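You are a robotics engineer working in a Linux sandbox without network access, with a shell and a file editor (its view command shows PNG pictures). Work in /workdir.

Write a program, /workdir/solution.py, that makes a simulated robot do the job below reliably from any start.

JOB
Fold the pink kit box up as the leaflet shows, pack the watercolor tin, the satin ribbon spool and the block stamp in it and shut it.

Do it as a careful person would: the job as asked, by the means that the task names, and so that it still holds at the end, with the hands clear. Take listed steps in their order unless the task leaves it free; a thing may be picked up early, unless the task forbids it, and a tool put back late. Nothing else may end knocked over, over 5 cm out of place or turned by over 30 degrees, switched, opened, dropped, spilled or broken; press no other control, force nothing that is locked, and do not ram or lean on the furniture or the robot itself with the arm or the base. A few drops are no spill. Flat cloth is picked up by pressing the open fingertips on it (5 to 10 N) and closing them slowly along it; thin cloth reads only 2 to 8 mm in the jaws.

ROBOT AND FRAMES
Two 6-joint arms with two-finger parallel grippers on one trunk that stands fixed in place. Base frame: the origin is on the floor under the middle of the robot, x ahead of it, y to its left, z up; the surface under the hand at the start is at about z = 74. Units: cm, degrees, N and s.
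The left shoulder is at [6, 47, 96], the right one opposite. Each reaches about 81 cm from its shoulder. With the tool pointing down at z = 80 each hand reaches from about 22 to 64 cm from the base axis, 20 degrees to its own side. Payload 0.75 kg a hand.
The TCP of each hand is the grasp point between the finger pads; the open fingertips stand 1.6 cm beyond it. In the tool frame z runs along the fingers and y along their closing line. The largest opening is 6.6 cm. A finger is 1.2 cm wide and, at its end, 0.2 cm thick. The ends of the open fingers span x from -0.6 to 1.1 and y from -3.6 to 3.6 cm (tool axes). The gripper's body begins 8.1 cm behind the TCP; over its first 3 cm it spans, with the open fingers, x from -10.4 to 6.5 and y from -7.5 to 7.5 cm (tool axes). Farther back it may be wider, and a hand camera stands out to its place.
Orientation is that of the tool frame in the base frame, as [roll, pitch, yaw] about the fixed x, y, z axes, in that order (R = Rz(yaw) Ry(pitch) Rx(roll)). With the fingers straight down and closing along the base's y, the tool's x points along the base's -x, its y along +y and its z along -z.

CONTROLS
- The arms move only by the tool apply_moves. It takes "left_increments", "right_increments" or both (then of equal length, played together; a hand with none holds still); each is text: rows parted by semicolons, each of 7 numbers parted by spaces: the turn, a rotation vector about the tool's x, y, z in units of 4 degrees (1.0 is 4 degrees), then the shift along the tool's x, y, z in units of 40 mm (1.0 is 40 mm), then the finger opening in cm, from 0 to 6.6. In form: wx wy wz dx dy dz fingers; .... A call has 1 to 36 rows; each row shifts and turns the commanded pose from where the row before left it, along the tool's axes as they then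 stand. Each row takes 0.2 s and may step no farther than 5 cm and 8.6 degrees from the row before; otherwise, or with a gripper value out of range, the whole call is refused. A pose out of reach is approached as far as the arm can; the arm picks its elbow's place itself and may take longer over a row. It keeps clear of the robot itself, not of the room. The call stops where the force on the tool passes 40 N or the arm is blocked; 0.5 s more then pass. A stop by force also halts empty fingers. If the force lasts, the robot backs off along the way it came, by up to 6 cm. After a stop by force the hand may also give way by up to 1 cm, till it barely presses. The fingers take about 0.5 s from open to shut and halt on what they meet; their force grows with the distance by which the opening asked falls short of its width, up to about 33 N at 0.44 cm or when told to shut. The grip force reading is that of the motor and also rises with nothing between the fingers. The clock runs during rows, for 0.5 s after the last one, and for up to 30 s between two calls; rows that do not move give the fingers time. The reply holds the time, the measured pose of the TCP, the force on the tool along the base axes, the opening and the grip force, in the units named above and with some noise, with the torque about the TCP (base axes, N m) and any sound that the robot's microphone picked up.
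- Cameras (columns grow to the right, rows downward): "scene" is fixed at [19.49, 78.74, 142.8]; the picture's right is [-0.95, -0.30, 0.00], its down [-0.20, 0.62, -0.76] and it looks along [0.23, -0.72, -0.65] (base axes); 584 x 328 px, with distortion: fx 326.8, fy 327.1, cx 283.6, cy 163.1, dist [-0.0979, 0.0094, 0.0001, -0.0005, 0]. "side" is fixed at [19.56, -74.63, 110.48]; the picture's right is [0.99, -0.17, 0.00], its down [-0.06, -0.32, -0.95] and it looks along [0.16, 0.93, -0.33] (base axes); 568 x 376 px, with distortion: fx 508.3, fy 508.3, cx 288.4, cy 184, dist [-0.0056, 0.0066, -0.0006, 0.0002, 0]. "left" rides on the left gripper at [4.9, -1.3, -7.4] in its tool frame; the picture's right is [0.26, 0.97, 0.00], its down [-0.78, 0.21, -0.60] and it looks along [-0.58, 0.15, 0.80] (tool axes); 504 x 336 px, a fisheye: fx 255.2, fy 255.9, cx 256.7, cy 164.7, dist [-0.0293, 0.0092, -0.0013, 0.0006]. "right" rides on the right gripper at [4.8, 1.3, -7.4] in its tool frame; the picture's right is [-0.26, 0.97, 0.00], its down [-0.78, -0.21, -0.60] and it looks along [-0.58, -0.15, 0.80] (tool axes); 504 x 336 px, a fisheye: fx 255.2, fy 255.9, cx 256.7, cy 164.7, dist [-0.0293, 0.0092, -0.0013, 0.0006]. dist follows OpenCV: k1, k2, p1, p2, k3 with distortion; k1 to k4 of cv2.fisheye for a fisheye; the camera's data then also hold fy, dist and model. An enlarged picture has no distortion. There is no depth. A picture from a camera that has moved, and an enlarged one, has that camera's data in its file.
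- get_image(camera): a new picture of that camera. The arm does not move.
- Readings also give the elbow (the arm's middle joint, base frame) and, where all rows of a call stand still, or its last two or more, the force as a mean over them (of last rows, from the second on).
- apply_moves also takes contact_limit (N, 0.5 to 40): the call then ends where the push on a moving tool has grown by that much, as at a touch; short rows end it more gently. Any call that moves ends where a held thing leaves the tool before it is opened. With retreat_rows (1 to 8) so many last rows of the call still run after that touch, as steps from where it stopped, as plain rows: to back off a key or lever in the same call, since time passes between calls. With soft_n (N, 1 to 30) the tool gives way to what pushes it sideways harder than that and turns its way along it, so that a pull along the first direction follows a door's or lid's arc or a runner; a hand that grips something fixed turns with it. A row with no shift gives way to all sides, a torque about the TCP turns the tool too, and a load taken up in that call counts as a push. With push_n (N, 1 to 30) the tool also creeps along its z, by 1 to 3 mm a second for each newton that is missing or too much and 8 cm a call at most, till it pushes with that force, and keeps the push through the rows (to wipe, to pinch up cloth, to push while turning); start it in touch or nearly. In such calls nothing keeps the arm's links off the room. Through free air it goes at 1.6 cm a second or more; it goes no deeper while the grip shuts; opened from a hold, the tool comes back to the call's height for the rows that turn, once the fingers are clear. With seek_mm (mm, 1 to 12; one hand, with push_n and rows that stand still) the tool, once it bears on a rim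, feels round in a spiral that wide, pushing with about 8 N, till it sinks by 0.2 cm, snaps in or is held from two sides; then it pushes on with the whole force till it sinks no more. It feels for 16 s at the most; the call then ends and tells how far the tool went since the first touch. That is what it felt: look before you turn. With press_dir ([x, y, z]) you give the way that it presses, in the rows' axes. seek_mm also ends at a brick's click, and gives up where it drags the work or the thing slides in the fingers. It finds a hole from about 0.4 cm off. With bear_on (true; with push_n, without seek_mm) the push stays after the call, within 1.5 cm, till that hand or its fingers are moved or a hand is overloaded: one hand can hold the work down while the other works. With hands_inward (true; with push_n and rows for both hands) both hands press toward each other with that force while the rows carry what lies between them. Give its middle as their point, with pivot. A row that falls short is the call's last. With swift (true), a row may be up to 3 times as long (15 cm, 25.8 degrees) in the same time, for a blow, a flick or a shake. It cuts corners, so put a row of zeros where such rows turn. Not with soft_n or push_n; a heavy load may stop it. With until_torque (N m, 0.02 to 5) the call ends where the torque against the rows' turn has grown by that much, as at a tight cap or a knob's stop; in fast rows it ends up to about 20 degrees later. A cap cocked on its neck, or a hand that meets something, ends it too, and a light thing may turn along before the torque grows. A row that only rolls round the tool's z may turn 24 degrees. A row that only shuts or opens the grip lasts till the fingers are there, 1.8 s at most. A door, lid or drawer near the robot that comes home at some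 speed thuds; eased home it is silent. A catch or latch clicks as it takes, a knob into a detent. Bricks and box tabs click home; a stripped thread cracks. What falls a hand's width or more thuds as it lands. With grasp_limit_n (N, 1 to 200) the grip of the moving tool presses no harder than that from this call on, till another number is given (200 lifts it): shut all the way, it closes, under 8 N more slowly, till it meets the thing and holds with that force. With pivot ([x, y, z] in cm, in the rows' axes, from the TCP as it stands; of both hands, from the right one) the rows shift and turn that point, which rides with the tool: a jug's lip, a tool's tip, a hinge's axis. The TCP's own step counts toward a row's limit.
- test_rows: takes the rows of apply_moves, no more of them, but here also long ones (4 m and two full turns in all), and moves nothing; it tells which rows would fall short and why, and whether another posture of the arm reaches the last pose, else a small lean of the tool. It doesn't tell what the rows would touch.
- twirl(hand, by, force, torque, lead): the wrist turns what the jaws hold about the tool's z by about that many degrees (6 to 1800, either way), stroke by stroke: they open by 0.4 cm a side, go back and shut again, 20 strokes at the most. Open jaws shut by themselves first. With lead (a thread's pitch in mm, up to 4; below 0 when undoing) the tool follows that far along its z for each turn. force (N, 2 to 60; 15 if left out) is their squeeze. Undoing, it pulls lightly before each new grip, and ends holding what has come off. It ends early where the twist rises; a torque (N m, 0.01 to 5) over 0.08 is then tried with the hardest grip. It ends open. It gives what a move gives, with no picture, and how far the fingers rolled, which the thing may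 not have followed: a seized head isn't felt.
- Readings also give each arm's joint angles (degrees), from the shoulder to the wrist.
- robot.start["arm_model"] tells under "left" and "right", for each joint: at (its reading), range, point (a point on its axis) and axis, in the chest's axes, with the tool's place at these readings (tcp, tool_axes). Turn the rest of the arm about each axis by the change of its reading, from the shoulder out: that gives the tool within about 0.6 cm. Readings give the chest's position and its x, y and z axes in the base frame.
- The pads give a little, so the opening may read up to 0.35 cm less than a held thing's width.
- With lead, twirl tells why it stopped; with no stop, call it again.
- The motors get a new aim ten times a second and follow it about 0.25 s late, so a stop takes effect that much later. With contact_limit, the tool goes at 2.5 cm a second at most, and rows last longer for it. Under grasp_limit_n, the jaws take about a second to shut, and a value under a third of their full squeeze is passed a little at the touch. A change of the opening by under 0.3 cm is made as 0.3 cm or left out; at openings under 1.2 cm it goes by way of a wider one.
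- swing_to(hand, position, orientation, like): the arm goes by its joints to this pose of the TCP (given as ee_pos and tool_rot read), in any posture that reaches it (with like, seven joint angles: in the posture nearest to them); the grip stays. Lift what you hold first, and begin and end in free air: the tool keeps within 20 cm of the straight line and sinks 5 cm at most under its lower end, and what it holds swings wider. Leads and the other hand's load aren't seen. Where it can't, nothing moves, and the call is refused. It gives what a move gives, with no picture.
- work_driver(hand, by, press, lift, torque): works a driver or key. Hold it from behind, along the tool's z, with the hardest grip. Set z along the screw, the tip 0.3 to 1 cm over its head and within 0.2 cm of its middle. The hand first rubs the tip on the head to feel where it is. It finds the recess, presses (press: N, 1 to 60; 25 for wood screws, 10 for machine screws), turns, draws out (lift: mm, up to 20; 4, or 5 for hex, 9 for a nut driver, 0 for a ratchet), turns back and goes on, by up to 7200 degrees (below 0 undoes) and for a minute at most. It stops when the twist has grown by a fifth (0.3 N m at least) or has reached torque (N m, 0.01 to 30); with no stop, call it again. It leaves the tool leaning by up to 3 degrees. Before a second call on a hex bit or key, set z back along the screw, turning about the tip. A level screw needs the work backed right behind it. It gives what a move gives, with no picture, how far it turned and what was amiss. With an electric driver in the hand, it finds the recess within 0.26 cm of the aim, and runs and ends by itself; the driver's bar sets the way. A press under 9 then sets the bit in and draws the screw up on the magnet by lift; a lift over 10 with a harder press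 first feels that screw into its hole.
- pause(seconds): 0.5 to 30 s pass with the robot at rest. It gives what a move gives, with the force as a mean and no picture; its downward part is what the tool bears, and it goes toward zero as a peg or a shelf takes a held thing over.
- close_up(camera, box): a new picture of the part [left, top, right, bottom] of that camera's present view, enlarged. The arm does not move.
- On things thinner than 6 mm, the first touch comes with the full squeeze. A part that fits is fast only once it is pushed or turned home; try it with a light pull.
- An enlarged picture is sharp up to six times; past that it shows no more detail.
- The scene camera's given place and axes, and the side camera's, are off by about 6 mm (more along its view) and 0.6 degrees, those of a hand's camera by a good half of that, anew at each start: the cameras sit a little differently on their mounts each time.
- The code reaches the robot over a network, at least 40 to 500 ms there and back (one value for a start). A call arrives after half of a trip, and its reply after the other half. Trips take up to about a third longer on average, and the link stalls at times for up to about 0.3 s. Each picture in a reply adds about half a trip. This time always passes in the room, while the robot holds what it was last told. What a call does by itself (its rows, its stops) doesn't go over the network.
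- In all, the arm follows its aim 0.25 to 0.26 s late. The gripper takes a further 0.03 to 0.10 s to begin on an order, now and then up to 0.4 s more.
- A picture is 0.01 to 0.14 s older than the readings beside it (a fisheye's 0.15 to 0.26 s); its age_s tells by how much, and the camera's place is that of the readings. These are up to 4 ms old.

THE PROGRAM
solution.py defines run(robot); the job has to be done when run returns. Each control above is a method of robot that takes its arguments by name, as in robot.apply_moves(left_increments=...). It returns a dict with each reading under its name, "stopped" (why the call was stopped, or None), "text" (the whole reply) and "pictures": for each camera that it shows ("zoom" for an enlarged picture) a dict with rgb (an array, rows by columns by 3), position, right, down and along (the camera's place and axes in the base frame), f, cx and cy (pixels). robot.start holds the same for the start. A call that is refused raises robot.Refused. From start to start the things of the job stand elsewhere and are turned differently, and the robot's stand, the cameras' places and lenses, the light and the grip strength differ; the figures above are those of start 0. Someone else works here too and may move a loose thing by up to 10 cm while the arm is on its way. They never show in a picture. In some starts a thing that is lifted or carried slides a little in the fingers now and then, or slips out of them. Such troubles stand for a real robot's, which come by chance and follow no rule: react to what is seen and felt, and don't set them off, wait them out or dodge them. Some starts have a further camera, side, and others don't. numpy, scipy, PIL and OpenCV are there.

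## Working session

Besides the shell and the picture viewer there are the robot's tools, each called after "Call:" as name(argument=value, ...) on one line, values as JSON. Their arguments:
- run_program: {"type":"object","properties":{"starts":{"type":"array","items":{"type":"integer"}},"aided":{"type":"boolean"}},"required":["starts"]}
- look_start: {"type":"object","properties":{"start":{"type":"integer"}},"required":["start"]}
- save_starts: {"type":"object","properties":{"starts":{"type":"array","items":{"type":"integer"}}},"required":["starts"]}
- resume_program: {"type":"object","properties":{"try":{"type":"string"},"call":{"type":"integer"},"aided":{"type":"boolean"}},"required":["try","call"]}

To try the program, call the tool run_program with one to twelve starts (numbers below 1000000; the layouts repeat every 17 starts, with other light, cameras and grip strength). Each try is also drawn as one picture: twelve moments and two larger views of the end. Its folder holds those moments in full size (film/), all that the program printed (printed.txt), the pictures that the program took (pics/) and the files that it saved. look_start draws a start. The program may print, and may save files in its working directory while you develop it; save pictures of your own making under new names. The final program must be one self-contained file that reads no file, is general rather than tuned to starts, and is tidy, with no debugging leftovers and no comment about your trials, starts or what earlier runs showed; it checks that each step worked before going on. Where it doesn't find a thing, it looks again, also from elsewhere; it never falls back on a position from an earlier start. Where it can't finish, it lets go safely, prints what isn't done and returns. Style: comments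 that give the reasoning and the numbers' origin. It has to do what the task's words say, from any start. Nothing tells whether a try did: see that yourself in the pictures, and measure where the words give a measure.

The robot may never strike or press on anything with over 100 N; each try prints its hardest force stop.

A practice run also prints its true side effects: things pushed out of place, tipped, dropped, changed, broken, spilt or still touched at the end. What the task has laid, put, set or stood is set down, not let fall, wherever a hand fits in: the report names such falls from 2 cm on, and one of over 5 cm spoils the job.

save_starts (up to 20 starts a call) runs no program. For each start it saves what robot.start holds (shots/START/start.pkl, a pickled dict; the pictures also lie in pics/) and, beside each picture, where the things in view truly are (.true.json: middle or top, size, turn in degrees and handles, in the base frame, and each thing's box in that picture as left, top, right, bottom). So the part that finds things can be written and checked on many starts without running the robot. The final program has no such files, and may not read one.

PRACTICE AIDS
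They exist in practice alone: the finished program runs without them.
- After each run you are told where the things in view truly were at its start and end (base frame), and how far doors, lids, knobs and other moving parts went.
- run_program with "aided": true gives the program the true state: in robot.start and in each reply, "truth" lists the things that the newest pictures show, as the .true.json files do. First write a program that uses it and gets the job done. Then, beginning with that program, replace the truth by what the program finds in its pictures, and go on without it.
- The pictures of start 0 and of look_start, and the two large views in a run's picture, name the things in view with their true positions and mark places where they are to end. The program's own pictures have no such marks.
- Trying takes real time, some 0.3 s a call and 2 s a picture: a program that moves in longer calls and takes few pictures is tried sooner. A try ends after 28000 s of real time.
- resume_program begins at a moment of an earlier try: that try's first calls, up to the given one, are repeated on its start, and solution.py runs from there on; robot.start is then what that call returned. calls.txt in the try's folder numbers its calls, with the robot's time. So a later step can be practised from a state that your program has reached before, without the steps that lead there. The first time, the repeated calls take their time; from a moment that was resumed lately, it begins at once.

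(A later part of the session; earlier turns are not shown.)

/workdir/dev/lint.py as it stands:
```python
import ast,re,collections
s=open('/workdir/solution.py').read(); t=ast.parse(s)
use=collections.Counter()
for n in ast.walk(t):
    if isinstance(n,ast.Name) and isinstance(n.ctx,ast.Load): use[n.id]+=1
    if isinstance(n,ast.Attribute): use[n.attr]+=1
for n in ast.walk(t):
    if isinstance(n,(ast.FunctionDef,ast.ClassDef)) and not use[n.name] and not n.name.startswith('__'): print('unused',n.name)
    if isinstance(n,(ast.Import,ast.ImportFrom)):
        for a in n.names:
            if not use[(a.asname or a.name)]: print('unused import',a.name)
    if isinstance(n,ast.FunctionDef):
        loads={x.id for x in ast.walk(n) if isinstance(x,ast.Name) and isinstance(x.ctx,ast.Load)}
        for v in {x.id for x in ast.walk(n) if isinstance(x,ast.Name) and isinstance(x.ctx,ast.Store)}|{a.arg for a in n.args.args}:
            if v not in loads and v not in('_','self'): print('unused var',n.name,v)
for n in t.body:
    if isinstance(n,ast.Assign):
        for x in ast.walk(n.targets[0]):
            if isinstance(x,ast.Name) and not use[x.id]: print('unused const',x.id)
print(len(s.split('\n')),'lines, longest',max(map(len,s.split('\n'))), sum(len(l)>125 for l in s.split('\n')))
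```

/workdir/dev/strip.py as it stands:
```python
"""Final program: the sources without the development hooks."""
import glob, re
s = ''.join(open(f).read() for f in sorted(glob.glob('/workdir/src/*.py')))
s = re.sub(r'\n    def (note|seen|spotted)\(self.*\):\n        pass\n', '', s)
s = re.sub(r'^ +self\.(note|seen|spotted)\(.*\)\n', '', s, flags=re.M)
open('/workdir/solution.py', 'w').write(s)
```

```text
truly, at the end (base frame, cm): pink kit box middle [39.0, -4.5, 74.1], turned 0.0 degrees; watercolor tin middle [36.6, -4.6, 75.1], turned -89.0 degrees; satin ribbon spool middle [41.9, -1.1, 75.1], turned 98.0 degrees; block stamp middle [42.1, -7.2, 75.1], turned -90.0 degrees; pink kit box wall top middle [39.1, -11.8, 80.5], turned to 86.0 degrees (shut 90.0, open 0.0); pink kit box front wall middle [39.1, -12.2, 77.3], turned to 89.6 degrees (shut 90.0, open 0.0); pink kit box inner wall middle [39.1, -11.5, 77.4], turned to 93.3 degrees (shut 90.0, open 0.0); pink kit box lid flap middle [39.1, -11.0, 77.7], turned to 87.7 degrees (shut 90.0, open 0.0); pink kit box lid middle [39.0, -3.8, 80.4], turned to 92.2 degrees (shut 90.0, open 0.0); pink kit box left lid wing middle [31.1, -4.2, 78.0], turned to 96.0 degrees (shut 90.0, open 0.0); pink kit box left side middle [30.4, -4.5, 77.3], turned to 90.8 degrees (shut 90.0, open 0.0); pink kit box right lid wing middle [46.9, -4.1, 78.1], turned to 97.1 degrees (shut 90.0, open 0.0); pink kit box right side middle [47.6, -4.4, 77.3], turned to 90.9 degrees (shut 90.0, open 0.0); pink kit box left back ear middle [33.3, 2.8, 77.3], turned to 89.5 degrees (shut 90.0, open 0.0); pink kit box back wall middle [39.0, 3.3, 77.3], turned to 88.0 degrees (shut 90.0, open 0.0); pink kit box right back ear middle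 [44.6, 2.9, 77.3], turned to 89.5 degrees (shut 90.0, open 0.0)
truly, parts that move: pink kit box left front ear turns from 90 (shut) to 0 (open) degrees: -0 at the start, -73 to 152.5 on the way, 89.6 at the end; pink kit box front wall turns from 90 (shut) to 0 (open) degrees: -0 at the start, -0.1 to 90.5 on the way, 89.6 at the end; pink kit box left side turns from 90 (shut) to 0 (open) degrees: -0 at the start, -0.1 to 159.5 on the way, 90.8 at the end; pink kit box wall top turns from 90 (shut) to 0 (open) degrees: -0 at the start, -0.1 to 97 on the way, 86 at the end; pink kit box inner wall turns from 90 (shut) to 0 (open) degrees: -0 at the start, -0 to 109.8 on the way, 93.3 at the end; pink kit box left back ear turns from 90 (shut) to 0 (open) degrees: 0 at the start, -72.9 to 152.3 on the way, 89.5 at the end; pink kit box back wall turns from 90 (shut) to 0 (open) degrees: -0 at the start, -1.9 to 90.4 on the way, 88 at the end; pink kit box right front ear turns from 90 (shut) to 0 (open) degrees: -0 at the start, -76.7 to 152.2 on the way, 89.6 at the end

start 266: the program ran to its end; ended at 1225 s after 480 calls; force stops 0; side effects: none; picture: runs/099_start266/film.png
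truly, at the start (base frame, cm): pink kit box middle [42.3, 11.1, 74.1], turned -6.0 degrees; watercolor tin middle [38.5, -15.6, 74.8], turned 76.0 degrees; pink kit box inside top [42.3, 11.3, 74.3], turned -6.0 degrees; satin ribbon spool middle [63.9, -24.2, 74.8], turned -63.0 degrees; block stamp middle [53.9, -21.4, 74.8], turned 105.0 degrees; pink kit box left side middle [30.5, 12.3, 74.1], turned to -0.0 degrees (shut 90.0, open 0.0); pink kit box left front ear middle [29.5, 2.1, 74.1], turned to -0.0 degrees (shut 90.0, open 0.0); pink kit box left back ear middle [31.6, 22.5, 74.1], turned to 0.0 degrees (shut 90.0, open 0.0); pink kit box front wall middle [41.2, 0.3, 74.1], turned to -0.0 degrees (shut 90.0, open 0.0); pink kit box back wall middle [43.4, 21.9, 74.1], turned to -0.0 degrees (shut 90.0, open 0.0); pink kit box wall top middle [40.8, -3.1, 74.1], turned to -0.0 degrees (shut 90.0, open 0.0); pink kit box inner wall middle [40.5, -6.6, 74.1], turned to -0.0 degrees (shut 90.0, open 0.0); pink kit box right side middle [54.0, 9.9, 74.1], turned to -0.0 degrees (shut 90.0, open 0.0); pink kit box right front ear middle [53.0, -0.3, 74.1], turned to -0.0 degrees (shut 90.0, open 0.0); pink kit box left lid wing middle [33.9, 33.5, 74.1], turned to 0.0 degrees (shut 90.0, open 0.0); pink kit box right back ear middle [55.1, 20.1, 74.1], turned to 0.0 degrees (shut 90.0, open 0.0)
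truly, at the end (base frame, cm): pink kit box middle [39.6, -4.1, 74.1], turned 2.0 degrees; watercolor tin middle [37.0, -4.1, 75.1], turned 92.0 degrees; pink kit box inside top [39.6, -3.9, 74.3], turned 2.0 degrees; satin ribbon spool middle [42.3, -0.6, 75.1], turned 4.0 degrees; block stamp middle [42.9, -6.7, 75.1], turned 92.0 degrees; pink kit box wall top middle [39.9, -11.4, 80.5], turned to 85.6 degrees (shut 90.0, open 0.0); pink kit box left front ear middle [34.2, -11.6, 77.2], turned to 89.6 degrees (shut 90.0, open 0.0); pink kit box front wall middle [39.9, -11.8, 77.3], turned to 89.6 degrees (shut 90.0, open 0.0); pink kit box inner wall middle [39.8, -11.0, 77.4], turned to 93.7 degrees (shut 90.0, open 0.0); pink kit box lid flap middle [39.8, -10.6, 77.5], turned to 87.0 degrees (shut 90.0, open 0.0); pink kit box right front ear middle [45.5, -11.2, 77.2], turned to 89.6 degrees (shut 90.0, open 0.0); pink kit box lid middle [39.6, -3.4, 80.3], turned to 92.9 degrees (shut 90.0, open 0.0); pink kit box left lid wing middle [31.7, -3.9, 77.9], turned to 96.0 degrees (shut 90.0, open 0.0); pink kit box left side middle [31.0, -4.4, 77.3], turned to 91.1 degrees (shut 90.0, open 0.0); pink kit box right lid wing middle [47.3, -3.4, 78.0], turned to 101.0 degrees (shut 90.0, open 0.0); pink kit box right side middle [48.2, -3.8, 77.3], turned to 91.1 degrees (shut 90.0, open 0.0)
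truly, parts that move: pink kit box left side turns from 90 (shut) to 0 (open) degrees: -0 at the start, -0.1 to 160.6 on the way, 91.1 at the end; pink kit box left front ear turns from 90 (shut) to 0 (open) degrees: -0 at the start, -76.5 to 152.8 on the way, 89.6 at the end; pink kit box left back ear turns from 90 (shut) to 0 (open) degrees: 0 at the start, -75 to 150.8 on the way, 89.5 at the end; pink kit box front wall turns from 90 (shut) to 0 (open) degrees: -0 at the start, -0.1 to 90.5 on the way, 89.6 at the end; pink kit box back wall turns from 90 (shut) to 0 (open) degrees: -0 at the start, -1.9 to 90.4 on the way, 88.1 at the end; pink kit box wall top turns from 90 (shut) to 0 (open) degrees: -0 at the start, -0.1 to 97.2 on the way, 85.6 at the end; pink kit box inner wall turns from 90 (shut) to 0 (open) degrees: -0 at the start, -0 to 110.9 on the way, 93.7 at the end; pink kit box right side turns from 90 (shut) to 0 (open) degrees: -0 at the start, -0 to 160.5 on the way, 91.1 at the end

start 268: the program ran to its end; ended at 1263 s after 495 calls; force stops 0; side effects: none; picture: runs/099_start268/film.png
truly, at the start (base frame, cm): pink kit box middle [44.8, 33.3, 74.1], turned 11.0 degrees; watercolor tin middle [46.3, 6.8, 74.8], turned -20.0 degrees; pink kit box inside top [44.8, 33.4, 74.3], turned 11.0 degrees; satin ribbon spool middle [40.3, -7.1, 74.8], turned 91.0 degrees; block stamp middle [64.2, 12.3, 74.8], turned -129.0 degrees; pink kit box left back ear middle [31.4, 41.2, 74.1], turned to 0.0 degrees (shut 90.0, open 0.0); pink kit box left side middle [33.2, 31.1, 74.1], turned to -0.0 degrees (shut 90.0, open 0.0); pink kit box back wall middle [42.8, 43.9, 74.1], turned to -0.0 degrees (shut 90.0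, open 0.0); pink kit box left lid wing middle [30.5, 52.4, 74.1], turned to 0.0 degrees (shut 90.0, open 0.0); pink kit box lid middle [40.9, 54.0, 74.1], turned to 0.0 degrees (shut 90.0, open 0.0); pink kit box left front ear middle [35.2, 21.0, 74.1], turned to -0.0 degrees (shut 90.0, open 0.0); pink kit box right back ear middle [54.5, 45.5, 74.1], turned to 0.0 degrees (shut 90.0, open 0.0); pink kit box front wall middle [46.9, 22.6, 74.1], turned to -0.0 degrees (shut 90.0, open 0.0); pink kit box right side middle [56.5, 35.5, 74.1], turned to -0.0 degrees (shut 90.0, open 0.0); pink kit box right lid wing middle [51.3, 56.3, 74.1], turned to 0.0 degrees (shut 90.0, open 0.0); pink kit box lid flap middle [39.1, 63.7, 74.1], turned to -0.0 degrees (shut 90.0, open 0.0)
truly, at the end (base frame, cm): pink kit box middle [39.3, -3.6, 74.1], turned 0.0 degrees; watercolor tin middle [36.7, -3.6, 75.1], turned -90.0 degrees; pink kit box inside top [39.3, -3.5, 74.3], turned 0.0 degrees; satin ribbon spool middle [42.0, 0.0, 75.1], turned 130.0 degrees; block stamp middle [42.3, -6.0, 75.1], turned -90.0 degrees; pink kit box wall top middle [39.4, -11.0, 80.5], turned to 85.8 degrees (shut 90.0, open 0.0); pink kit box front wall middle [39.4, -11.3, 77.3], turned to 89.6 degrees (shut 90.0, open 0.0); pink kit box inner wall middle [39.4, -10.6, 77.4], turned to 93.5 degrees (shut 90.0, open 0.0); pink kit box lid flap middle [39.4, -10.2, 77.7], turned to 87.7 degrees (shut 90.0, open 0.0); pink kit box lid middle [39.3, -2.9, 80.4], turned to 92.2 degrees (shut 90.0, open 0.0); pink kit box left lid wing middle [31.4, -3.3, 78.0], turned to 95.8 degrees (shut 90.0, open 0.0); pink kit box left side middle [30.7, -3.7, 77.3], turned to 90.6 degrees (shut 90.0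, open 0.0); pink kit box right lid wing middle [47.3, -3.2, 78.1], turned to 96.7 degrees (shut 90.0, open 0.0); pink kit box right side middle [47.9, -3.6, 77.3], turned to 91.2 degrees (shut 90.0, open 0.0); pink kit box left back ear middle [33.6, 3.7, 77.3], turned to 89.5 degrees (shut 90.0, open 0.0); pink kit box back wall middle [39.3, 4.1, 77.3], turned to 88.0 degrees (shut 90.0, open 0.0)
truly, parts that move: pink kit box left back ear turns from 90 (shut) to 0 (open) degrees: 0 at the start, -75 to 152 on the way, 89.5 at the end; pink kit box left side turns from 90 (shut) to 0 (open) degrees: -0 at the start, -0 to 160.2 on the way, 90.6 at the end; pink kit box back wall turns from 90 (shut) to 0 (open) degrees: -0 at the start, -1.9 to 90.4 on the way, 88 at the end; pink kit box left lid wing turns from 90 (shut) to 0 (open) degrees: 0 at the start, 0 to 162.3 on the way, 95.8 at the end; pink kit box lid turns from 90 (shut) to 0 (open) degrees: 0 at the start, -2 to 92.2 on the way, 92.2 at the end; pink kit box left front ear turns from 90 (shut) to 0 (open) degrees: -0 at the start, -75.1 to 153.9 on the way, 89.6 at the end; pink kit box right back ear turns from 90 (shut) to 0 (open) degrees: 0 at the start, -76.3 to 153 on the way, 89.5 at the end; pink kit box front wall turns from 90 (shut) to 0 (open) degrees: -0 at the start, -0.1 to 90.4 on the way, 89.6 at the end

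start 274: the program ran to its end; ended at 1004 s after 470 calls; force stops 0; side effects: none; picture: runs/099_start274/film.png
truly, at the start (base frame, cm): pink kit box middle [40.9, 20.8, 74.1], turned 12.0 degrees; watercolor tin middle [52.5, -16.2, 74.8], turned -168.0 degrees; pink kit box inside top [40.9, 21.0, 74.3], turned 12.0 degrees; satin ribbon spool middle [45.8, -6.5, 74.8], turned 116.0 degrees; block stamp middle [63.5, 11.0, 74.8], turned -95.0 degrees; pink kit box left side middle [29.3, 18.4, 74.1], turned to -0.0 degrees (shut 90.0, open 0.0); pink kit box back wall middle [38.8, 31.4, 74.1], turned to -0.0 degrees (shut 90.0, open 0.0); pink kit box left back ear middle [27.3, 28.5, 74.1], turned to 0.0 degrees (shut 90.0, open 0.0); pink kit box front wall middle [43.1, 10.2, 74.1], turned to -0.0 degrees (shut 90.0, open 0.0); pink kit box left front ear middle [31.4, 8.4, 74.1], turned to -0.0 degrees (shut 90.0, open 0.0); pink kit box wall top middle [43.8, 6.8, 74.1], turned to -0.0 degrees (shut 90.0, open 0.0); pink kit box right side middle [52.5, 23.2, 74.1], turned to -0.0 degrees (shut 90.0, open 0.0); pink kit box right back ear middle [50.4, 33.2, 74.1], turned to 0.0 degrees (shut 90.0, open 0.0); pink kit box inner wall middle [44.5, 3.4, 74.1], turned to -0.0 degrees (shut 90.0, open 0.0); pink kit box right front ear middle [54.5, 13.1, 74.1], turned to -0.0 degrees (shut 90.0, open 0.0); pink kit box lid middle [36.7, 41.5, 74.1], turned to -0.0 degrees (shut 90.0, open 0.0)
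truly, at the end (base frame, cm): pink kit box middle [39.4, -3.5, 74.1], turned 1.0 degrees; watercolor tin middle [36.9, -3.4, 75.1], turned -89.0 degrees; pink kit box inside top [39.4, -3.3, 74.3], turned 1.0 degrees; satin ribbon spool middle [42.2, 0.3, 75.1], turned -176.0 degrees; block stamp middle [42.6, -6.1, 75.1], turned -89.0 degrees; pink kit box wall top middle [39.5, -10.8, 80.5], turned to 84.0 degrees (shut 90.0, open 0.0); pink kit box left front ear middle [33.9, -10.9, 77.2], turned to 89.6 degrees (shut 90.0, open 0.0); pink kit box front wall middle [39.5, -11.2, 77.3], turned to 89.6 degrees (shut 90.0, open 0.0); pink kit box inner wall middle [39.5, -10.5, 77.4], turned to 95.3 degrees (shut 90.0, open 0.0); pink kit box lid flap middle [39.5, -10.0, 77.6], turned to 87.1 degrees (shut 90.0, open 0.0); pink kit box right front ear middle [45.2, -10.7, 77.3], turned to 89.6 degrees (shut 90.0, open 0.0); pink kit box lid middle [39.4, -2.8, 80.3], turned to 92.8 degrees (shut 90.0, open 0.0); pink kit box left lid wing middle [31.4, -3.3, 78.0], turned to 95.0 degrees (shut 90.0, open 0.0); pink kit box left side middle [30.8, -3.7, 77.3], turned to 91.2 degrees (shut 90.0, open 0.0); pink kit box right lid wing middle [47.3, -2.9, 78.0], turned to 96.5 degrees (shut 90.0, open 0.0); pink kit box right side middle [48.0, -3.3, 77.3], turned to 90.9 degrees (shut 90.0, open 0.0)
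truly, parts that move: pink kit box left side turns from 90 (shut) to 0 (open) degrees: -0 at the start, -0.1 to 160.2 on the way, 91.2 at the end; pink kit box back wall turns from 90 (shut) to 0 (open) degrees: -0 at the start, -1.8 to 90.4 on the way, 88.1 at the end; pink kit box left back ear turns from 90 (shut) to 0 (open) degrees: 0 at the start, -74.2 to 153.1 on the way, 89.5 at the end; pink kit box front wall turns from 90 (shut) to 0 (open) degrees: -0 at the start, -0.1 to 90.4 on the way, 89.6 at the end; pink kit box left front ear turns from 90 (shut) to 0 (open) degrees: -0 at the start, -75.2 to 156.4 on the way, 89.6 at the end; pink kit box wall top turns from 90 (shut) to 0 (open) degrees: -0 at the start, -0 to 97.3 on the way, 84 at the end; pink kit box right side turns from 90 (shut) to 0 (open) degrees: -0 at the start, -0 to 160.7 on the way, 90.9 at the end; pink kit box right back ear turns from 90 (shut) to 0 (open) degrees: 0 at the start, -75.7 to 152.4 on the way, 89.5 at the end
```

```bash
cd /workdir; ls runs | tail -15; for d in runs/099_start*; do echo "== $d"; grep -E "Trouble|FORCED|swung|packed and shut|not done|Not done" $d/log.txt | cut -c1-220 | head -14; done
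```

```text
098_start252
098_start253
098_start254
099_start255
099_start256
099_start257
099_start258
099_start259
099_start260
099_start262
099_start263
099_start265
099_start266
099_start268
099_start274
== runs/099_start255
   FORCED True {'name': 'block stamp', 'centre': [52.9, -22.1, 74.8], 'size': [5.5, 3.6, 1.7], 'yaw': -127.0, 'tilt': 0, 'foot_top_z': [74.0, 75.7]}
== runs/099_start256
   swung left [32.87 12.71 97.98] [51.84 17.17 82.37  0.15 82.1  51.39]
   swung right [ 35.91 -21.23  99.58] [40.69  8.82 91.17  0.13 81.55 40.59]
== runs/099_start257
   FORCED True {'name': 'block stamp', 'centre': [41.3, -3.8, 74.8], 'size': [5.5, 3.6, 1.7], 'yaw': -119.0, 'tilt': 0, 'foot_top_z': [74.0, 75.7]}
== runs/099_start258
Trouble: the fold sideR does not stay
== runs/099_start259
   FORCED True {'name': 'block stamp', 'centre': [47.5, -31.1, 74.8], 'size': [5.5, 3.6, 1.7], 'yaw': 23.0, 'tilt': 0, 'foot_top_z': [74.0, 75.7]}
== runs/099_start260
== runs/099_start262
   swung left [34.76  4.23 97.07] [56.06 35.46 54.45  0.06 92.19 55.42]
   swung right [ 33.01 -31.78 100.86] [ 29.33  -6.52 107.43   0.13  81.82  28.62]
== runs/099_start263
== runs/099_start265
== runs/099_start266
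Trouble: the fold sideR does not stay
   FORCED True {'name': 'block stamp', 'centre': [52.9, -20.0, 74.8], 'size': [5.5, 3.6, 1.7], 'yaw': 51.0, 'tilt': 0, 'foot_top_z': [74.0, 75.7]}
== runs/099_start268
   FORCED False {'name': 'block stamp', 'centre': [64.2, 12.3, 74.8], 'size': [5.5, 3.6, 1.7], 'yaw': -129.0, 'tilt': 0, 'foot_top_z': [74.0, 75.7]}
== runs/099_start274
   FORCED True {'name': 'block stamp', 'centre': [44.9, -7.8, 74.8], 'size': [5.5, 3.6, 1.7], 'yaw': -68.0, 'tilt': 0, 'foot_top_z': [74.0, 75.7]}
```

```bash
cd /workdir; cat build.sh; diff -r keep/src_098 src | head -300
```

```text
#!/bin/bash
# usage: build.sh [dev files...]   (no arguments: the final program)
cd /workdir; if [ $# -gt 0 ]; then cat src/*.py dev/hook.py "$@" > solution.py; else python3 dev/strip.py; fi
python3 -m py_compile solution.py && rm -rf __pycache__
diff -r keep/src_098/g_pack.py src/g_pack.py
39c39
<         self.packed = set()
---
>         self.packed, self.beyond_reach = set(), set()
42,43c42,45
<         """How far these points stay from the other things."""
<         return min([distance_to(n, T, points).min() for n, T in self.things.items() if n != name], default=9)
---
>         """How far these points stay from the other things, and from the tray once it stands.
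>         At the height of its walls the fingers are 2 cm thicker than at their ends."""
>         walls = [self.box_distance(p) - 2 for p in points] if self.track.angles["front"] > 45 else []
>         return min([distance_to(n, T, points).min() for n, T in self.things.items() if n != name] + walls, default=9)
70c72,74
<                 if total < np.inf:
---
>                 # A steep lean may straighten the wrist on the way, where it would spin round.
>                 on_the_way = [blend(self.things[name], goal, s) @ grip for s in (0.25, 0.5, 0.75) if grip[2, 2] > -0.9]
>                 if total < np.inf and all(arm.strain(T) < np.inf for T in on_the_way):
135a140
>             self.beyond_reach.add(name)
179c184,185
<         """Things that lie where the blank is to pass, or out of the right hand's reach, are set aside."""
---
>         """Things that lie where the blank is to pass, or out of the right hand's reach, are set aside.
>         One that neither hand reaches does not hold up the rest of the work."""
181c187,188
<             return in_the_way(name, self.things[name], boxes) or self.far(self.things[name]) > 71
---
>             pose = self.things[name]
>             return in_the_way(name, pose, boxes) or (self.far(pose) > 71 and name not in self.beyond_reach)
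diff -r keep/src_098/h_job.py src/h_job.py
222c222
<         for name in PACKED:
---
>         for name in sorted(PACKED, key=lambda name: name in self.beyond_reach):
259c259
<         for tries in range(4):
---
>         for tries in range(6):
```

```bash
cd /workdir; head -c 5000 runs/099_start268/log.txt; echo; cat runs/099_start268/printed.txt | head -20; cat dev/z4.py
```

```text
   see[5] 0.98 [44.8, 33.3] 11.0 err [ 0.37  0.11 -0.41]   
   spot[49] stamp 0.85 [0.57 0.26 0.5 ] [64.2, 12.3, 74.8]
MARK look_round call 49 t=106.4 box [44.8, 33.3, 74.1] 11.0 tilt 0 
   move right spool [40.67 -6.8 ] lean 0 -> [ 47. -24.] -30 ([46.6, -24.0, 74.8], 61.0, 0) True
   spot[71] r tin 0.90 [0.56 0.28 0.  ] [46.3, 6.8, 74.8]
   move left r tin [46.67  7.15] lean 0 -> [35.  0.] -60 ([34.6, -0.2, 74.8], -60.0, 0) True
   move right r tin [35.03  0.1 ] lean 0 -> [ 59. -26.] 0 ([58.3, -26.3, 74.8], -180.0, 0) True
   spot[101] stamp 0.86 [0.53 0.21 0.5 ] [64.2, 12.3, 74.8]
   FORCED False {'name': 'block stamp', 'centre': [64.2, 12.3, 74.8], 'size': [5.5, 3.6, 1.7], 'yaw': -129.0, 'tilt': 0, 'foot_top_z': [74.0, 75.7]}
   spot[103] stamp 0.78 [ 0.67  0.18 -1.  ] [64.2, 12.3, 74.8]
   move left stamp [64.73 12.51] lean 40 -> [41. -4.] 60 ([40.2, -4.2, 74.8], -119.0, 0) True
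   move right stamp [40.55 -3.97] lean 0 -> [ 38. -26.] 30 ([37.6, -26.3, 74.8], -150.0, 0) True
MARK make_ready call 183 t=395.7 box [38.7, 4.8, 74.2] 0.0 tilt 0 
     (-0.80 -0.05)
   . pinch sideR 6.0 box [37.1, 4.9, 74.1] 0.0 tilt 0 sideR=38.7
     (0.19 0.01) (-0.48 0.01)
   . pinch sideL 6.34 box [41.3, 4.9, 74.1] 1.0 tilt 0 sideL=40.9
     (-1.00 -0.03)
   . pinch inner 6.3 box [41.2, 6.8, 74.2] 1.0 tilt 0 rim=10.0 inner=37.2
MARK break_creases call 238 t=514.4 box [41.4, 6.0, 74.2] 1.0 tilt 0 
   . over sideR box [39.4, 4.7, 74.1] 1.0 tilt 0 sideR=160.6 frontearR=-76.4 backearR=-76.3
   . over sideL box [39.6, 4.6, 74.1] 0.0 tilt 0 sideL=160.2 frontearL=-75.1 backearL=-75.0
MARK sides call 275 t=615.9 box [39.5, 4.6, 74.2] 0.0 tilt 0 
   . ear frontearR 2.13 box [39.6, 4.6, 74.1] 0.0 tilt 0 sideR=90.7 frontearR=154.6
   . ear frontearL 2.19 box [39.5, 4.5, 74.1] -1.0 tilt 0 sideL=92.2 frontearL=153.9
MARK front_ears call 296 t=684.9 box [39.5, 4.5, 74.1] -1.0 tilt 0 
   . raised front box [39.5, 4.5, 74.1] -1.0 tilt 0 front=82.2 rim=7.6 inner=27.2
   punched    90.4 64.8 24.0 tab [-0.75  6.67] tip [ 0.05 -6.5   6.62] gap 0.0 Fz 12.0
   punched    90.4 65.0 24.0 tab [-0.75  6.64] tip [ 0.05 -6.5   6.61] gap 0.0 Fz 13.5
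   rolled     89.0 97.1 59.2 tab [-4.48  0.55] tip [ 0.1  -6.37  1.82] gap 2.9 Fz 6.3
   squeezed   90.0 69.9 110.2 tab [-7.03  0.28] tip [ 0.02 -7.31  1.94] gap 0.83 Fz -6.9
   [314] heard: click, click
   eased      89.6 80.5 98.7 tab [-6.9   0.17] tip [ 0.04 -6.99  0.97] gap 1.95 Fz 2.0
   pressed    89.6 84.9 94.4 tab [-6.91  0.12] tip [-0.02 -7.06  8.34] gap 0.0 Fz -6.8
MARK front_wall call 321 t=774.7 box [39.5, 4.4, 74.2] -1.0 tilt 0 frontearL=89.6 sideR=91.2 front=89.6 rim=84.9 inner=94.4
   . ear backearR 2.26 box [39.5, 4.5, 74.2] -1.0 tilt 0 backearR=153.0
   . ear backearL 2.19 box [39.4, 4.5, 74.2] -1.0 tilt 0 backearL=152.0
MARK back_ears call 346 t=846.9 box [39.4, 4.5, 74.2] -1.0 tilt 0 
   . hooked back box [39.5, 4.2, 75.6] -1.0 tilt 11 back=-1.9? lid=1.9
   . raised back box [39.6, 4.4, 74.2] -1.0 tilt 1 rim=85.7 back=84.5 lid=9.6 flap=3.2
   see[358] 0.77 [39.6, 4.4] -1.0 err [ 0.26  0.12 -0.27] back=36.5 lid=-0.0 flap=1.4  
   . bent wingL 0.19 box [39.6, 4.4, 74.2] -1.0 tilt 0 back=37.6 wingL=110.6
   . bent wingR 0.18 box [39.5, 4.4, 74.2] -1.0 tilt 0 lid=-1.0 wingR=111.3
   . bent flap 0.18 box [39.5, 4.4, 74.1] -1.0 tilt 0 lid=0.5 flap=99.2
MARK bend_lid_parts call 377 t=967.7 box [39.5, 4.4, 74.1] -1.0 tilt 0 
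   . over wingR box [39.4, 4.4, 74.1] -1.0 tilt 0 lid=-0.0 wingR=163.5
   . over wingL box [39.4, 4.4, 74.1] -1.0 tilt 0 back=0.0 wingL=161.9
   . measured wings 97.90797670910001 97.25644216715637 box [39.4, 4.4, 74.2] -1.0 tilt 0 
MARK crease_wings call 395 t=1026.2 box [39.4, 4.4, 74.2] -1.0 tilt 0 
   . hooked back box [39.5, 4.2, 75.7] -1.0 tilt 11 
   . raised back box [39.5, 4.3, 74.2] -1.0 tilt 0 rim=86.4 back=87.0 lid=7.4
   see[405] 0.78 [39.5, 4.3] -1.0 err [ 0.29  0.27 -0.5 ] lid=0.2  
   see[410] 0.80 [39.3, -3.6] 0.0 err [ 0.19  0.25 -0.21] back=38.3  
MARK open_for_packing call 415 t=1073.8 box [39.3, -3.6, 74.1] 0.0 tilt 0 
   see[427] 0.80 [39.3, -3.6] 0.0 err [ 0.17  0.23 -0.18]   
   move right spool [ 46.8 -23.8] lean 8 -> [42.28  0.12] 70 ([42.0, 0.0, 75.1], 130.0, 0) True
   move right stamp [ 37.77 -26.14] lean 0 -> [42.47 -6.08] 90 ([42.2, -5.9, 75.1], -90.0, 0) True
   spot[450] stamp 0.74 [ 0.19  0.17 -0.  ] [42.2, -5.9, 75.1]
   see[464] 0.79 [39.3, -3.7] 0.0 err [ 0.15  0.35 -0.21]   
   move right r tin [ 58.6 -26.2] lean 0 -> [36.72 -3.15] 90 ([36.6, -3.5, 75.1], -90.0, 0) True
MARK fill call 469 t=1190.1 box [39.3, -3.7, 74.1] 0.0 tilt 0 
   . lid lid 1.074393553009594 box [39.3, -3.7, 74.1] 0.0 tilt 0 backearL=90.0 backearR=90.0 front=90.3 back=90.4 lid=54.0
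   . ready lid box [39.1, -4.0, 74.1] 0.0 tilt 0 front=89.6
   . tuck lid box [39.3, -3.8, 74.1] 1.0 tilt 0 back=87.0 lid=61.0 flap=103.0
   . tuck lid box [39.3, -3.6, 74.1] 0.0 tilt 0 lid=78.2 flap=95.8
   . tuck lid box [39.3, -3.6, 74.1] 0.0 tilt 0 
   . home lid box [39.3, -3.6, 74.1] 
# forced paths by start number
START = int(_os.getcwd().split('start')[-1]) if 'start' in _os.getcwd() else int(_os.environ.get('FAKE', -1))
FORCE = {257: (46, False), 268: (46, False), 274: (40, True), 255: (30, True), 259: (20, True), 266: (30, True)}   # stamp: least lean, skew
IN_PACK = (255, 259, 266); NEAR_WALL = {260: TIN, 263: STAMP, 265: SPOOL}; SWING = (256, 262); NOSIDE = (256, 258, 266)
_grips = grips; ON = [False]
def grips(name):
    for g in _grips(name):
        if not (ON[0] and name == STAMP) or (g[0] >= FORCE[START][0] and (g[1] % 90 > 0) == FORCE[START][1]): yield g
_Dev = Dev
class Dev(_Dev):
    def __init__(self, robot):
        if START in NOSIDE: robot.start['pictures'].pop('side', None)
        super().__init__(robot)
    def set_aside(self, name, fits):
        ON[0] = name == STAMP and START in FORCE and not self.tries['forced'] and (START not in IN_PACK or self.angle('front') > 45)
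        if ON[0]:
            self.tries['forced'] = 1; r = super().set_aside(name, fits); ON[0] = False; print('   FORCED', r, TRUTH.get(STAMP))
            if r: return r
        return super().set_aside(name, fits)
    def check_grip(self, arm, width):
        if ON[0]: print('   jaws', arm.opening, width)
        super().check_grip(arm, width)
    def fill(self):
        if START in IN_PACK and not self.tries['forced']:
            self.locate(STAMP); self.set_aside(STAMP, lambda T: self.box_distance(T[:3, 3]) > 9)
        if START in NEAR_WALL and not self.tries['near']:
            self.tries['near'] = 1; name = NEAR_WALL[START]; self.locate(name)
            goal = self.track.box @ flat_pose(2, -WALL_V - 2.2 - SIZE[name][1] / 2, -HALF, 0)
            room, self.room = self.room, lambda *a: 9
            move = self.best_move(self.right, name, lambda turn: [goal @ flat_pose(0, 0, 0, a) for a in (0, 180)], most_lean=8); del self.room
            if move: self.move_thing(self.right, name, *move[:2], shifted(move[2], -1.5 * Y))
        super().fill()
    def back_ears(self):
        if START in SWING and not self.tries['swing']:
            self.tries['swing'] = 1; self.rest(self.left, self.right)
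            for arm in (self.left, self.right): self.went_well(self.swing_home, arm); print('   swung', arm.side, arm.read[:3, 3], arm.q)
            self.rest(self.left, self.right); self.see(self.left, self.right)
        super().back_ears()
```

```bash
cd /workdir; ./build.sh; python3 dev/lint.py; wc solution.py; cp solution.py keep/final_c.py; cat src/g_pack.py
```

```text
unused run
2156 lines, longest 133 11
  2155  14266 111046 solution.py


# ---------------------------------------------------------------- packing

# Places on the box's floor (u, v), with the long sides along v.
# They leave room for the fingers' backs beside each thing, and for wings and flap along the walls.
PACKED = {SPOOL: (2.8, 3.5), STAMP: (3.0, -2.7), TIN: (-2.75, 0.2)}


def grips(name):
    """Ways to hold a thing: (lean, way it leans, width in the jaws, tool pose in the thing's frame).
    A leaning hand reaches farther. At the very end of its reach it takes a thing by its near end,
    or the stamp up to 22 degrees askew, which the pads then turn or hold by their edges."""
    length, width, _ = SIZE[name]
    for turn in {TIN: (0, 180), SPOOL: range(0, 360, 20), STAMP: (0, 22, 90, 158, 180, 202, 270, 338)}[name]:
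        way, across = rot(Z, turn)[:, :2].T
        jaws = width if name == SPOOL else {0: width, 90: length}.get(turn % 180, width + 0.35)
        for lean, s in product((0, 8, 20, 30, 40, 46), (-1, 1)):
            middle = way * (1.5, 0.7, 0) * (lean > 40 and name != SPOOL)        # of the pads, 0.7 above their ends
            end = middle + 0.25 * Z - 0.7 * np.tan(np.radians(lean)) * way
            yield lean, turn, jaws, hand(end, leaning(lean, way), s * across)


def opening_for(width, grip):
    """The fingers come down 9 mm from each side of a thing, and wider when they lean over its corners."""
    return min(width + 1.8 + 10 * (1 + grip[2, 2]), OPEN)


def in_the_way(name, pose, boxes, spare=0.0):
    """Whether a thing lies where the blank, or a finger beside it, passes at any of these poses."""
    u, v, _ = np.vstack([apply(inv(box), footprint(name, pose)) for box in boxes]).T
    u = np.abs(u) - spare
    return np.any((v < 36) & (v + spare > -np.select([u < 3.5, u < 10, u < 17.5], [25.5, 22.3, 16], -36)))


class Packer(Folder):
    def __init__(self, robot):
        super().__init__(robot)
        self.packed, self.beyond_reach = set(), set()

    def room(self, name, points):
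        """How far these points stay from the other things, and from the tray once it stands.
        At the height of its walls the fingers are 2 cm thicker than at their ends."""
        walls = [self.box_distance(p) - 2 for p in points] if self.track.angles["front"] > 45 else []
        return min([distance_to(n, T, points).min() for n, T in self.things.items() if n != name] + walls, default=9)

    def inside(self, name):
        u, v, _ = apply(inv(self.track.box), footprint(name, self.things[name])).T
        return np.abs(u).max() < SIDE_U + 0.3 and np.abs(v).max() < WALL_V + 0.3

    def clear_of_walls(self, pose):
        """Whether the face of the gripper's body stays off the tray."""
        face = apply(pose, list(product(np.linspace(-10.4, 6.5, 6), np.linspace(-7.5, 7.5, 6), [-8.1])))
        return self.track.angles["front"] < 45 or all(self.box_distance(p) > 1.5 for p in face if p[2] < TABLE_Z + 7.5)

    def best_move(self, arm, name, goals, most_lean=90):
        """The easiest grip that can take a thing and set it on one of goals(turn), a list with the
        best first: (grip, width, goal), or None."""
        options = []
        for lean, turn, width, grip in grips(name):
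            start = self.things[name] @ grip
            if lean <= most_lean and (most_lean > 8 or width == SIZE[name][1]):
                room = self.room(name, apply(start, [TIP + s * opening_for(width, grip) / 2 * Y for s in (-1, 1)]))
                cost = arm.strain(start) + lean / 15 + 3 * max(2 - room, 0) + 0.6 * (width > SIZE[name][1])
                cost += name == STAMP and turn % 90 > 0
                if cost < np.inf and room > 0.9 and (lean <= 8 or self.clear_of_walls(start)):
                    options.append((cost, turn, grip, width))
        moves = []
        for cost, turn, grip, width in sorted(options, key=lambda o: o[0])[:20]:
            for rank, goal in enumerate(goals(turn)[:25]):
                total = cost + arm.strain(goal @ grip) + rank / 10
                # A steep lean may straighten the wrist on the way, where it would spin round.
                on_the_way = [blend(self.things[name], goal, s) @ grip for s in (0.25, 0.5, 0.75) if grip[2, 2] > -0.9]
                if total < np.inf and all(arm.strain(T) < np.inf for T in on_the_way):
                    moves.append((total, grip, width, goal))
                    break
        return min(moves, key=lambda m: m[0])[1:] if moves else None

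    def check_grip(self, arm, width):
        if abs(arm.opening - width + 0.1) > 0.45:
            raise Slipped("the fingers hold nothing of that width")

    def move_thing(self, arm, name, grip, width, goal):
        """Picks a thing up and sets it down at goal. It travels low, and rises only to pass a wall.
        Nothing is done if a last look from above finds it gone from its place. Tells whether the
        fingers still held it when it touched down."""
        before = self.things[name]
        self.play(Path(arm).over(before @ grip @ frame(p=(2, 0, -7)), 10, gap=OPEN).wait(1))
        if not self.spot(name, arm, before[:3, 3]) or gap_between(before, self.things[name])[0] > 1.5:
            return False
        start, end, placed = self.things[name] @ grip, goal @ grip, False
        self.play(Path(arm).to(shifted(start, 2.2 * Z), 8, gap=opening_for(width, grip)).wait(1))
        self.settle(arm)
        self.play(Path(arm).to(start, 4).wait(1), free=False)
        try:
            self.play(Path(arm).grip(0, 7), free=False, grasp_limit_n=18)
            self.check_grip(arm, width)
            p = Path(arm).by(2.4 * Z, 6)
            way = np.linspace(0, 1, 30)[:, None] * (start - end)[:3, 3]
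            if self.walled_in(goal[:3, 3]):
                for d in [d for d in way if self.box_distance(end[:3, 3] + d) > SIZE[name][0] / 2 + 2.5][:1]:
                    p.to(shifted(end, d * (1, 1, 0) + 2.4 * Z), 14, 45)
                self.play(p.wait(1), carrying=True)
                self.check_grip(arm, width)
                in_box = inv(self.track.box) @ goal
                self.see()
                goal = self.track.box @ in_box
                end = goal @ grip
                p = Path(arm).by(5.2 * Z, 14).to(shifted(end, 7.4 * Z), 16, 42).wait(1)
            self.play(p.to(shifted(end, 2.4 * Z), 14, 45).wait(1), carrying=True)
            self.play(Path(arm).to(shifted(end, 0.5 * Z), 5).to(shifted(end, -0.05 * Z), 2).wait(1), free=False, carrying=True)
            self.check_grip(arm, width)
            self.things[name], placed = goal, True
        except Slipped:
            self.things[name] = arm.true() @ inv(grip)
            self.things[name][2, 3] = TABLE_Z
        except Trouble as why:
            print("The %s is put back: %s" % (name, why))
            self.play(Path(arm).over(shifted(start, 0.5 * Z), 8).to(start, 2).wait(1), free=False)
        self.play(Path(arm).grip(width + 0.6, 4).by(9 * Z, 8), grasp_limit_n=200)
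        return placed

    def draw_near(self, arm, name):
        """Shut fingertips press on a thing's top and draw it toward the shoulder, by the freest way.
        They press behind its middle, as far as they reach, lest friction tip it over its leading edge."""
        pose = self.things[name]
        top = pose[:3, 3] + SIZE[name][2] * Z
        way, far = arm.way_to(top)
        shifts = [rot(Z, a) @ -way * np.clip(far - 54, 4, 13) for a in (0, -15, 15, -30, 30, -45, 45)]

        def freedom(shift):
            swept = np.vstack([footprint(name, shifted(pose, s * shift)) for s in (0.3, 0.6, 1)])
            return min(self.room(name, swept), min(map(self.box_distance, swept)), 2.5) - 3 * (not self.on_table(swept))
        shift = max(shifts, key=freedom)
        for behind in (1.3, 0.8, 0.3, -0.3):
            start, end = (self.pressing(arm, *[point - behind * unit(shift)] * 2) for point in (top, top + shift))
            if start is not None and end is not None:
                break
        else:
            self.beyond_reach.add(name)
            raise Trouble("the %s is out of reach" % name)
        self.play(Path(arm).over(shifted(start, 2 * Z), 10, gap=0).wait(1))
        self.settle(arm, shifted(start, 0.5 * Z))
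        p = Path(arm).to(start, 1.5).to(start, push=-5 * Z, rows=3)
        p.to(end, 5, push=2 * unit(shift) - 5 * Z).wait(1)
        self.play(p.to(p.pose, rows=2).by(8 * Z))
        self.things[name] = shifted(pose, shift)

    def free_places(self, name, xs, ys, best, fits):
        """Poses on the table that fit, with finger room all round. Those come first that are near to
        best, and within the 55 cm to which the upright right hand reaches with ease."""
        places = []
        for pose in (flat_pose(x, y, TABLE_Z, yaw) for x in xs for y in ys for yaw in range(0, 360, 30)):
            points = footprint(name, pose)
            room = self.room(name, points)
            if room > 2.5 and fits(pose) and self.on_table(points):
                places.append((np.linalg.norm(pose[:2, 3] - best) - 2 * min(room, 4.5) + 3 * max(self.far(pose) - 55, 0), pose))
        return [pose for _, pose in sorted(places, key=lambda place: place[0])]

    def far(self, pose):
        return self.right.way_to(pose[:3, 3])[1]

    def set_aside(self, name, fits):
        """Lifts a thing to a place on the right that fits, from where an upright hand can pack it.
        What only the left hand can take, that sets down between the hands. Tells whether a hand could."""
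        aside = self.free_places(name, range(29, 60, 3), range(-16, -42, -2), (45, -24), lambda T: 33 < self.far(T) < 61 and fits(T))
        ways = [(self.right, self.left, aside)]
        if self.track.angles["front"] < 45 and self.far(self.things[name]) > 57:
            between = self.free_places(name, range(35, 45, 3), range(2, -12, -2), (39, 2), lambda T: self.far(T) < 56)
            ways.append((self.left, self.right, between))
        for arm, other, places in ways:
            def facing(turn):       # the places at which this grip leans toward the shoulder, or failing that, half so
                cosines = [-np.dot(rot(Z, yaw_of(T) + turn)[:, 0], arm.way_to(T[:3, 3])[0]) for T in places]
                return [T for lo, hi in ((0.9, 2), (0.5, 0.9)) for T, c in zip(places, cosines) if lo < c <= hi]
            move = self.best_move(arm, name, facing)
            if move:
                self.rest(other)
                self.move_thing(arm, name, *move)
                self.locate(name)
                return True
        return False

    def clear_way(self, boxes):
        """Things that lie where the blank is to pass, or out of the right hand's reach, are set aside.
        One that neither hand reaches does not hold up the rest of the work."""
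        def misplaced(name):
            pose = self.things[name]
            return in_the_way(name, pose, boxes) or (self.far(pose) > 71 and name not in self.beyond_reach)
        self.survey(SIZE)
        for _ in range(12):
            name = min(filter(misplaced, SIZE), key=lambda n: self.far(self.things[n]), default=None)
            if name is None:
                return
            self.locate(name)
            if misplaced(name) and not self.set_aside(name, lambda T: not in_the_way(name, T, boxes, 1.5)):
                self.draw_near(self.nearer(self.things[name][:3, 3]), name)
        raise Trouble("no room can be made for folding")

    def pack(self, name):
        def places(turn):
            return [self.track.box @ flat_pose(*PACKED[name], HALF, -90 - turn)]
        for _ in range(8):
            self.locate(name)
            if self.inside(name):
                return
            move = self.best_move(self.right, name, places, most_lean=8)
            if not move:
                # The stamp's rubber holds the table better than fingertips hold its top, so it is rather lifted.
                if not (name == STAMP and self.set_aside(name, lambda T: self.box_distance(T[:3, 3]) > 9)):
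                    self.draw_near(self.right, name)
            elif self.move_thing(self.right, name, *move):
                # Walls and shade may hide it now, so the touch counts unless it is seen elsewhere.
                foot = self.things[name][:3, 3]
                self.look_at(self.right, foot)
                self.spot(name, self.right, foot)
                if self.inside(name):
                    self.packed.add(name)
                    return
        raise Trouble("the %s does not get into the box" % name)
```

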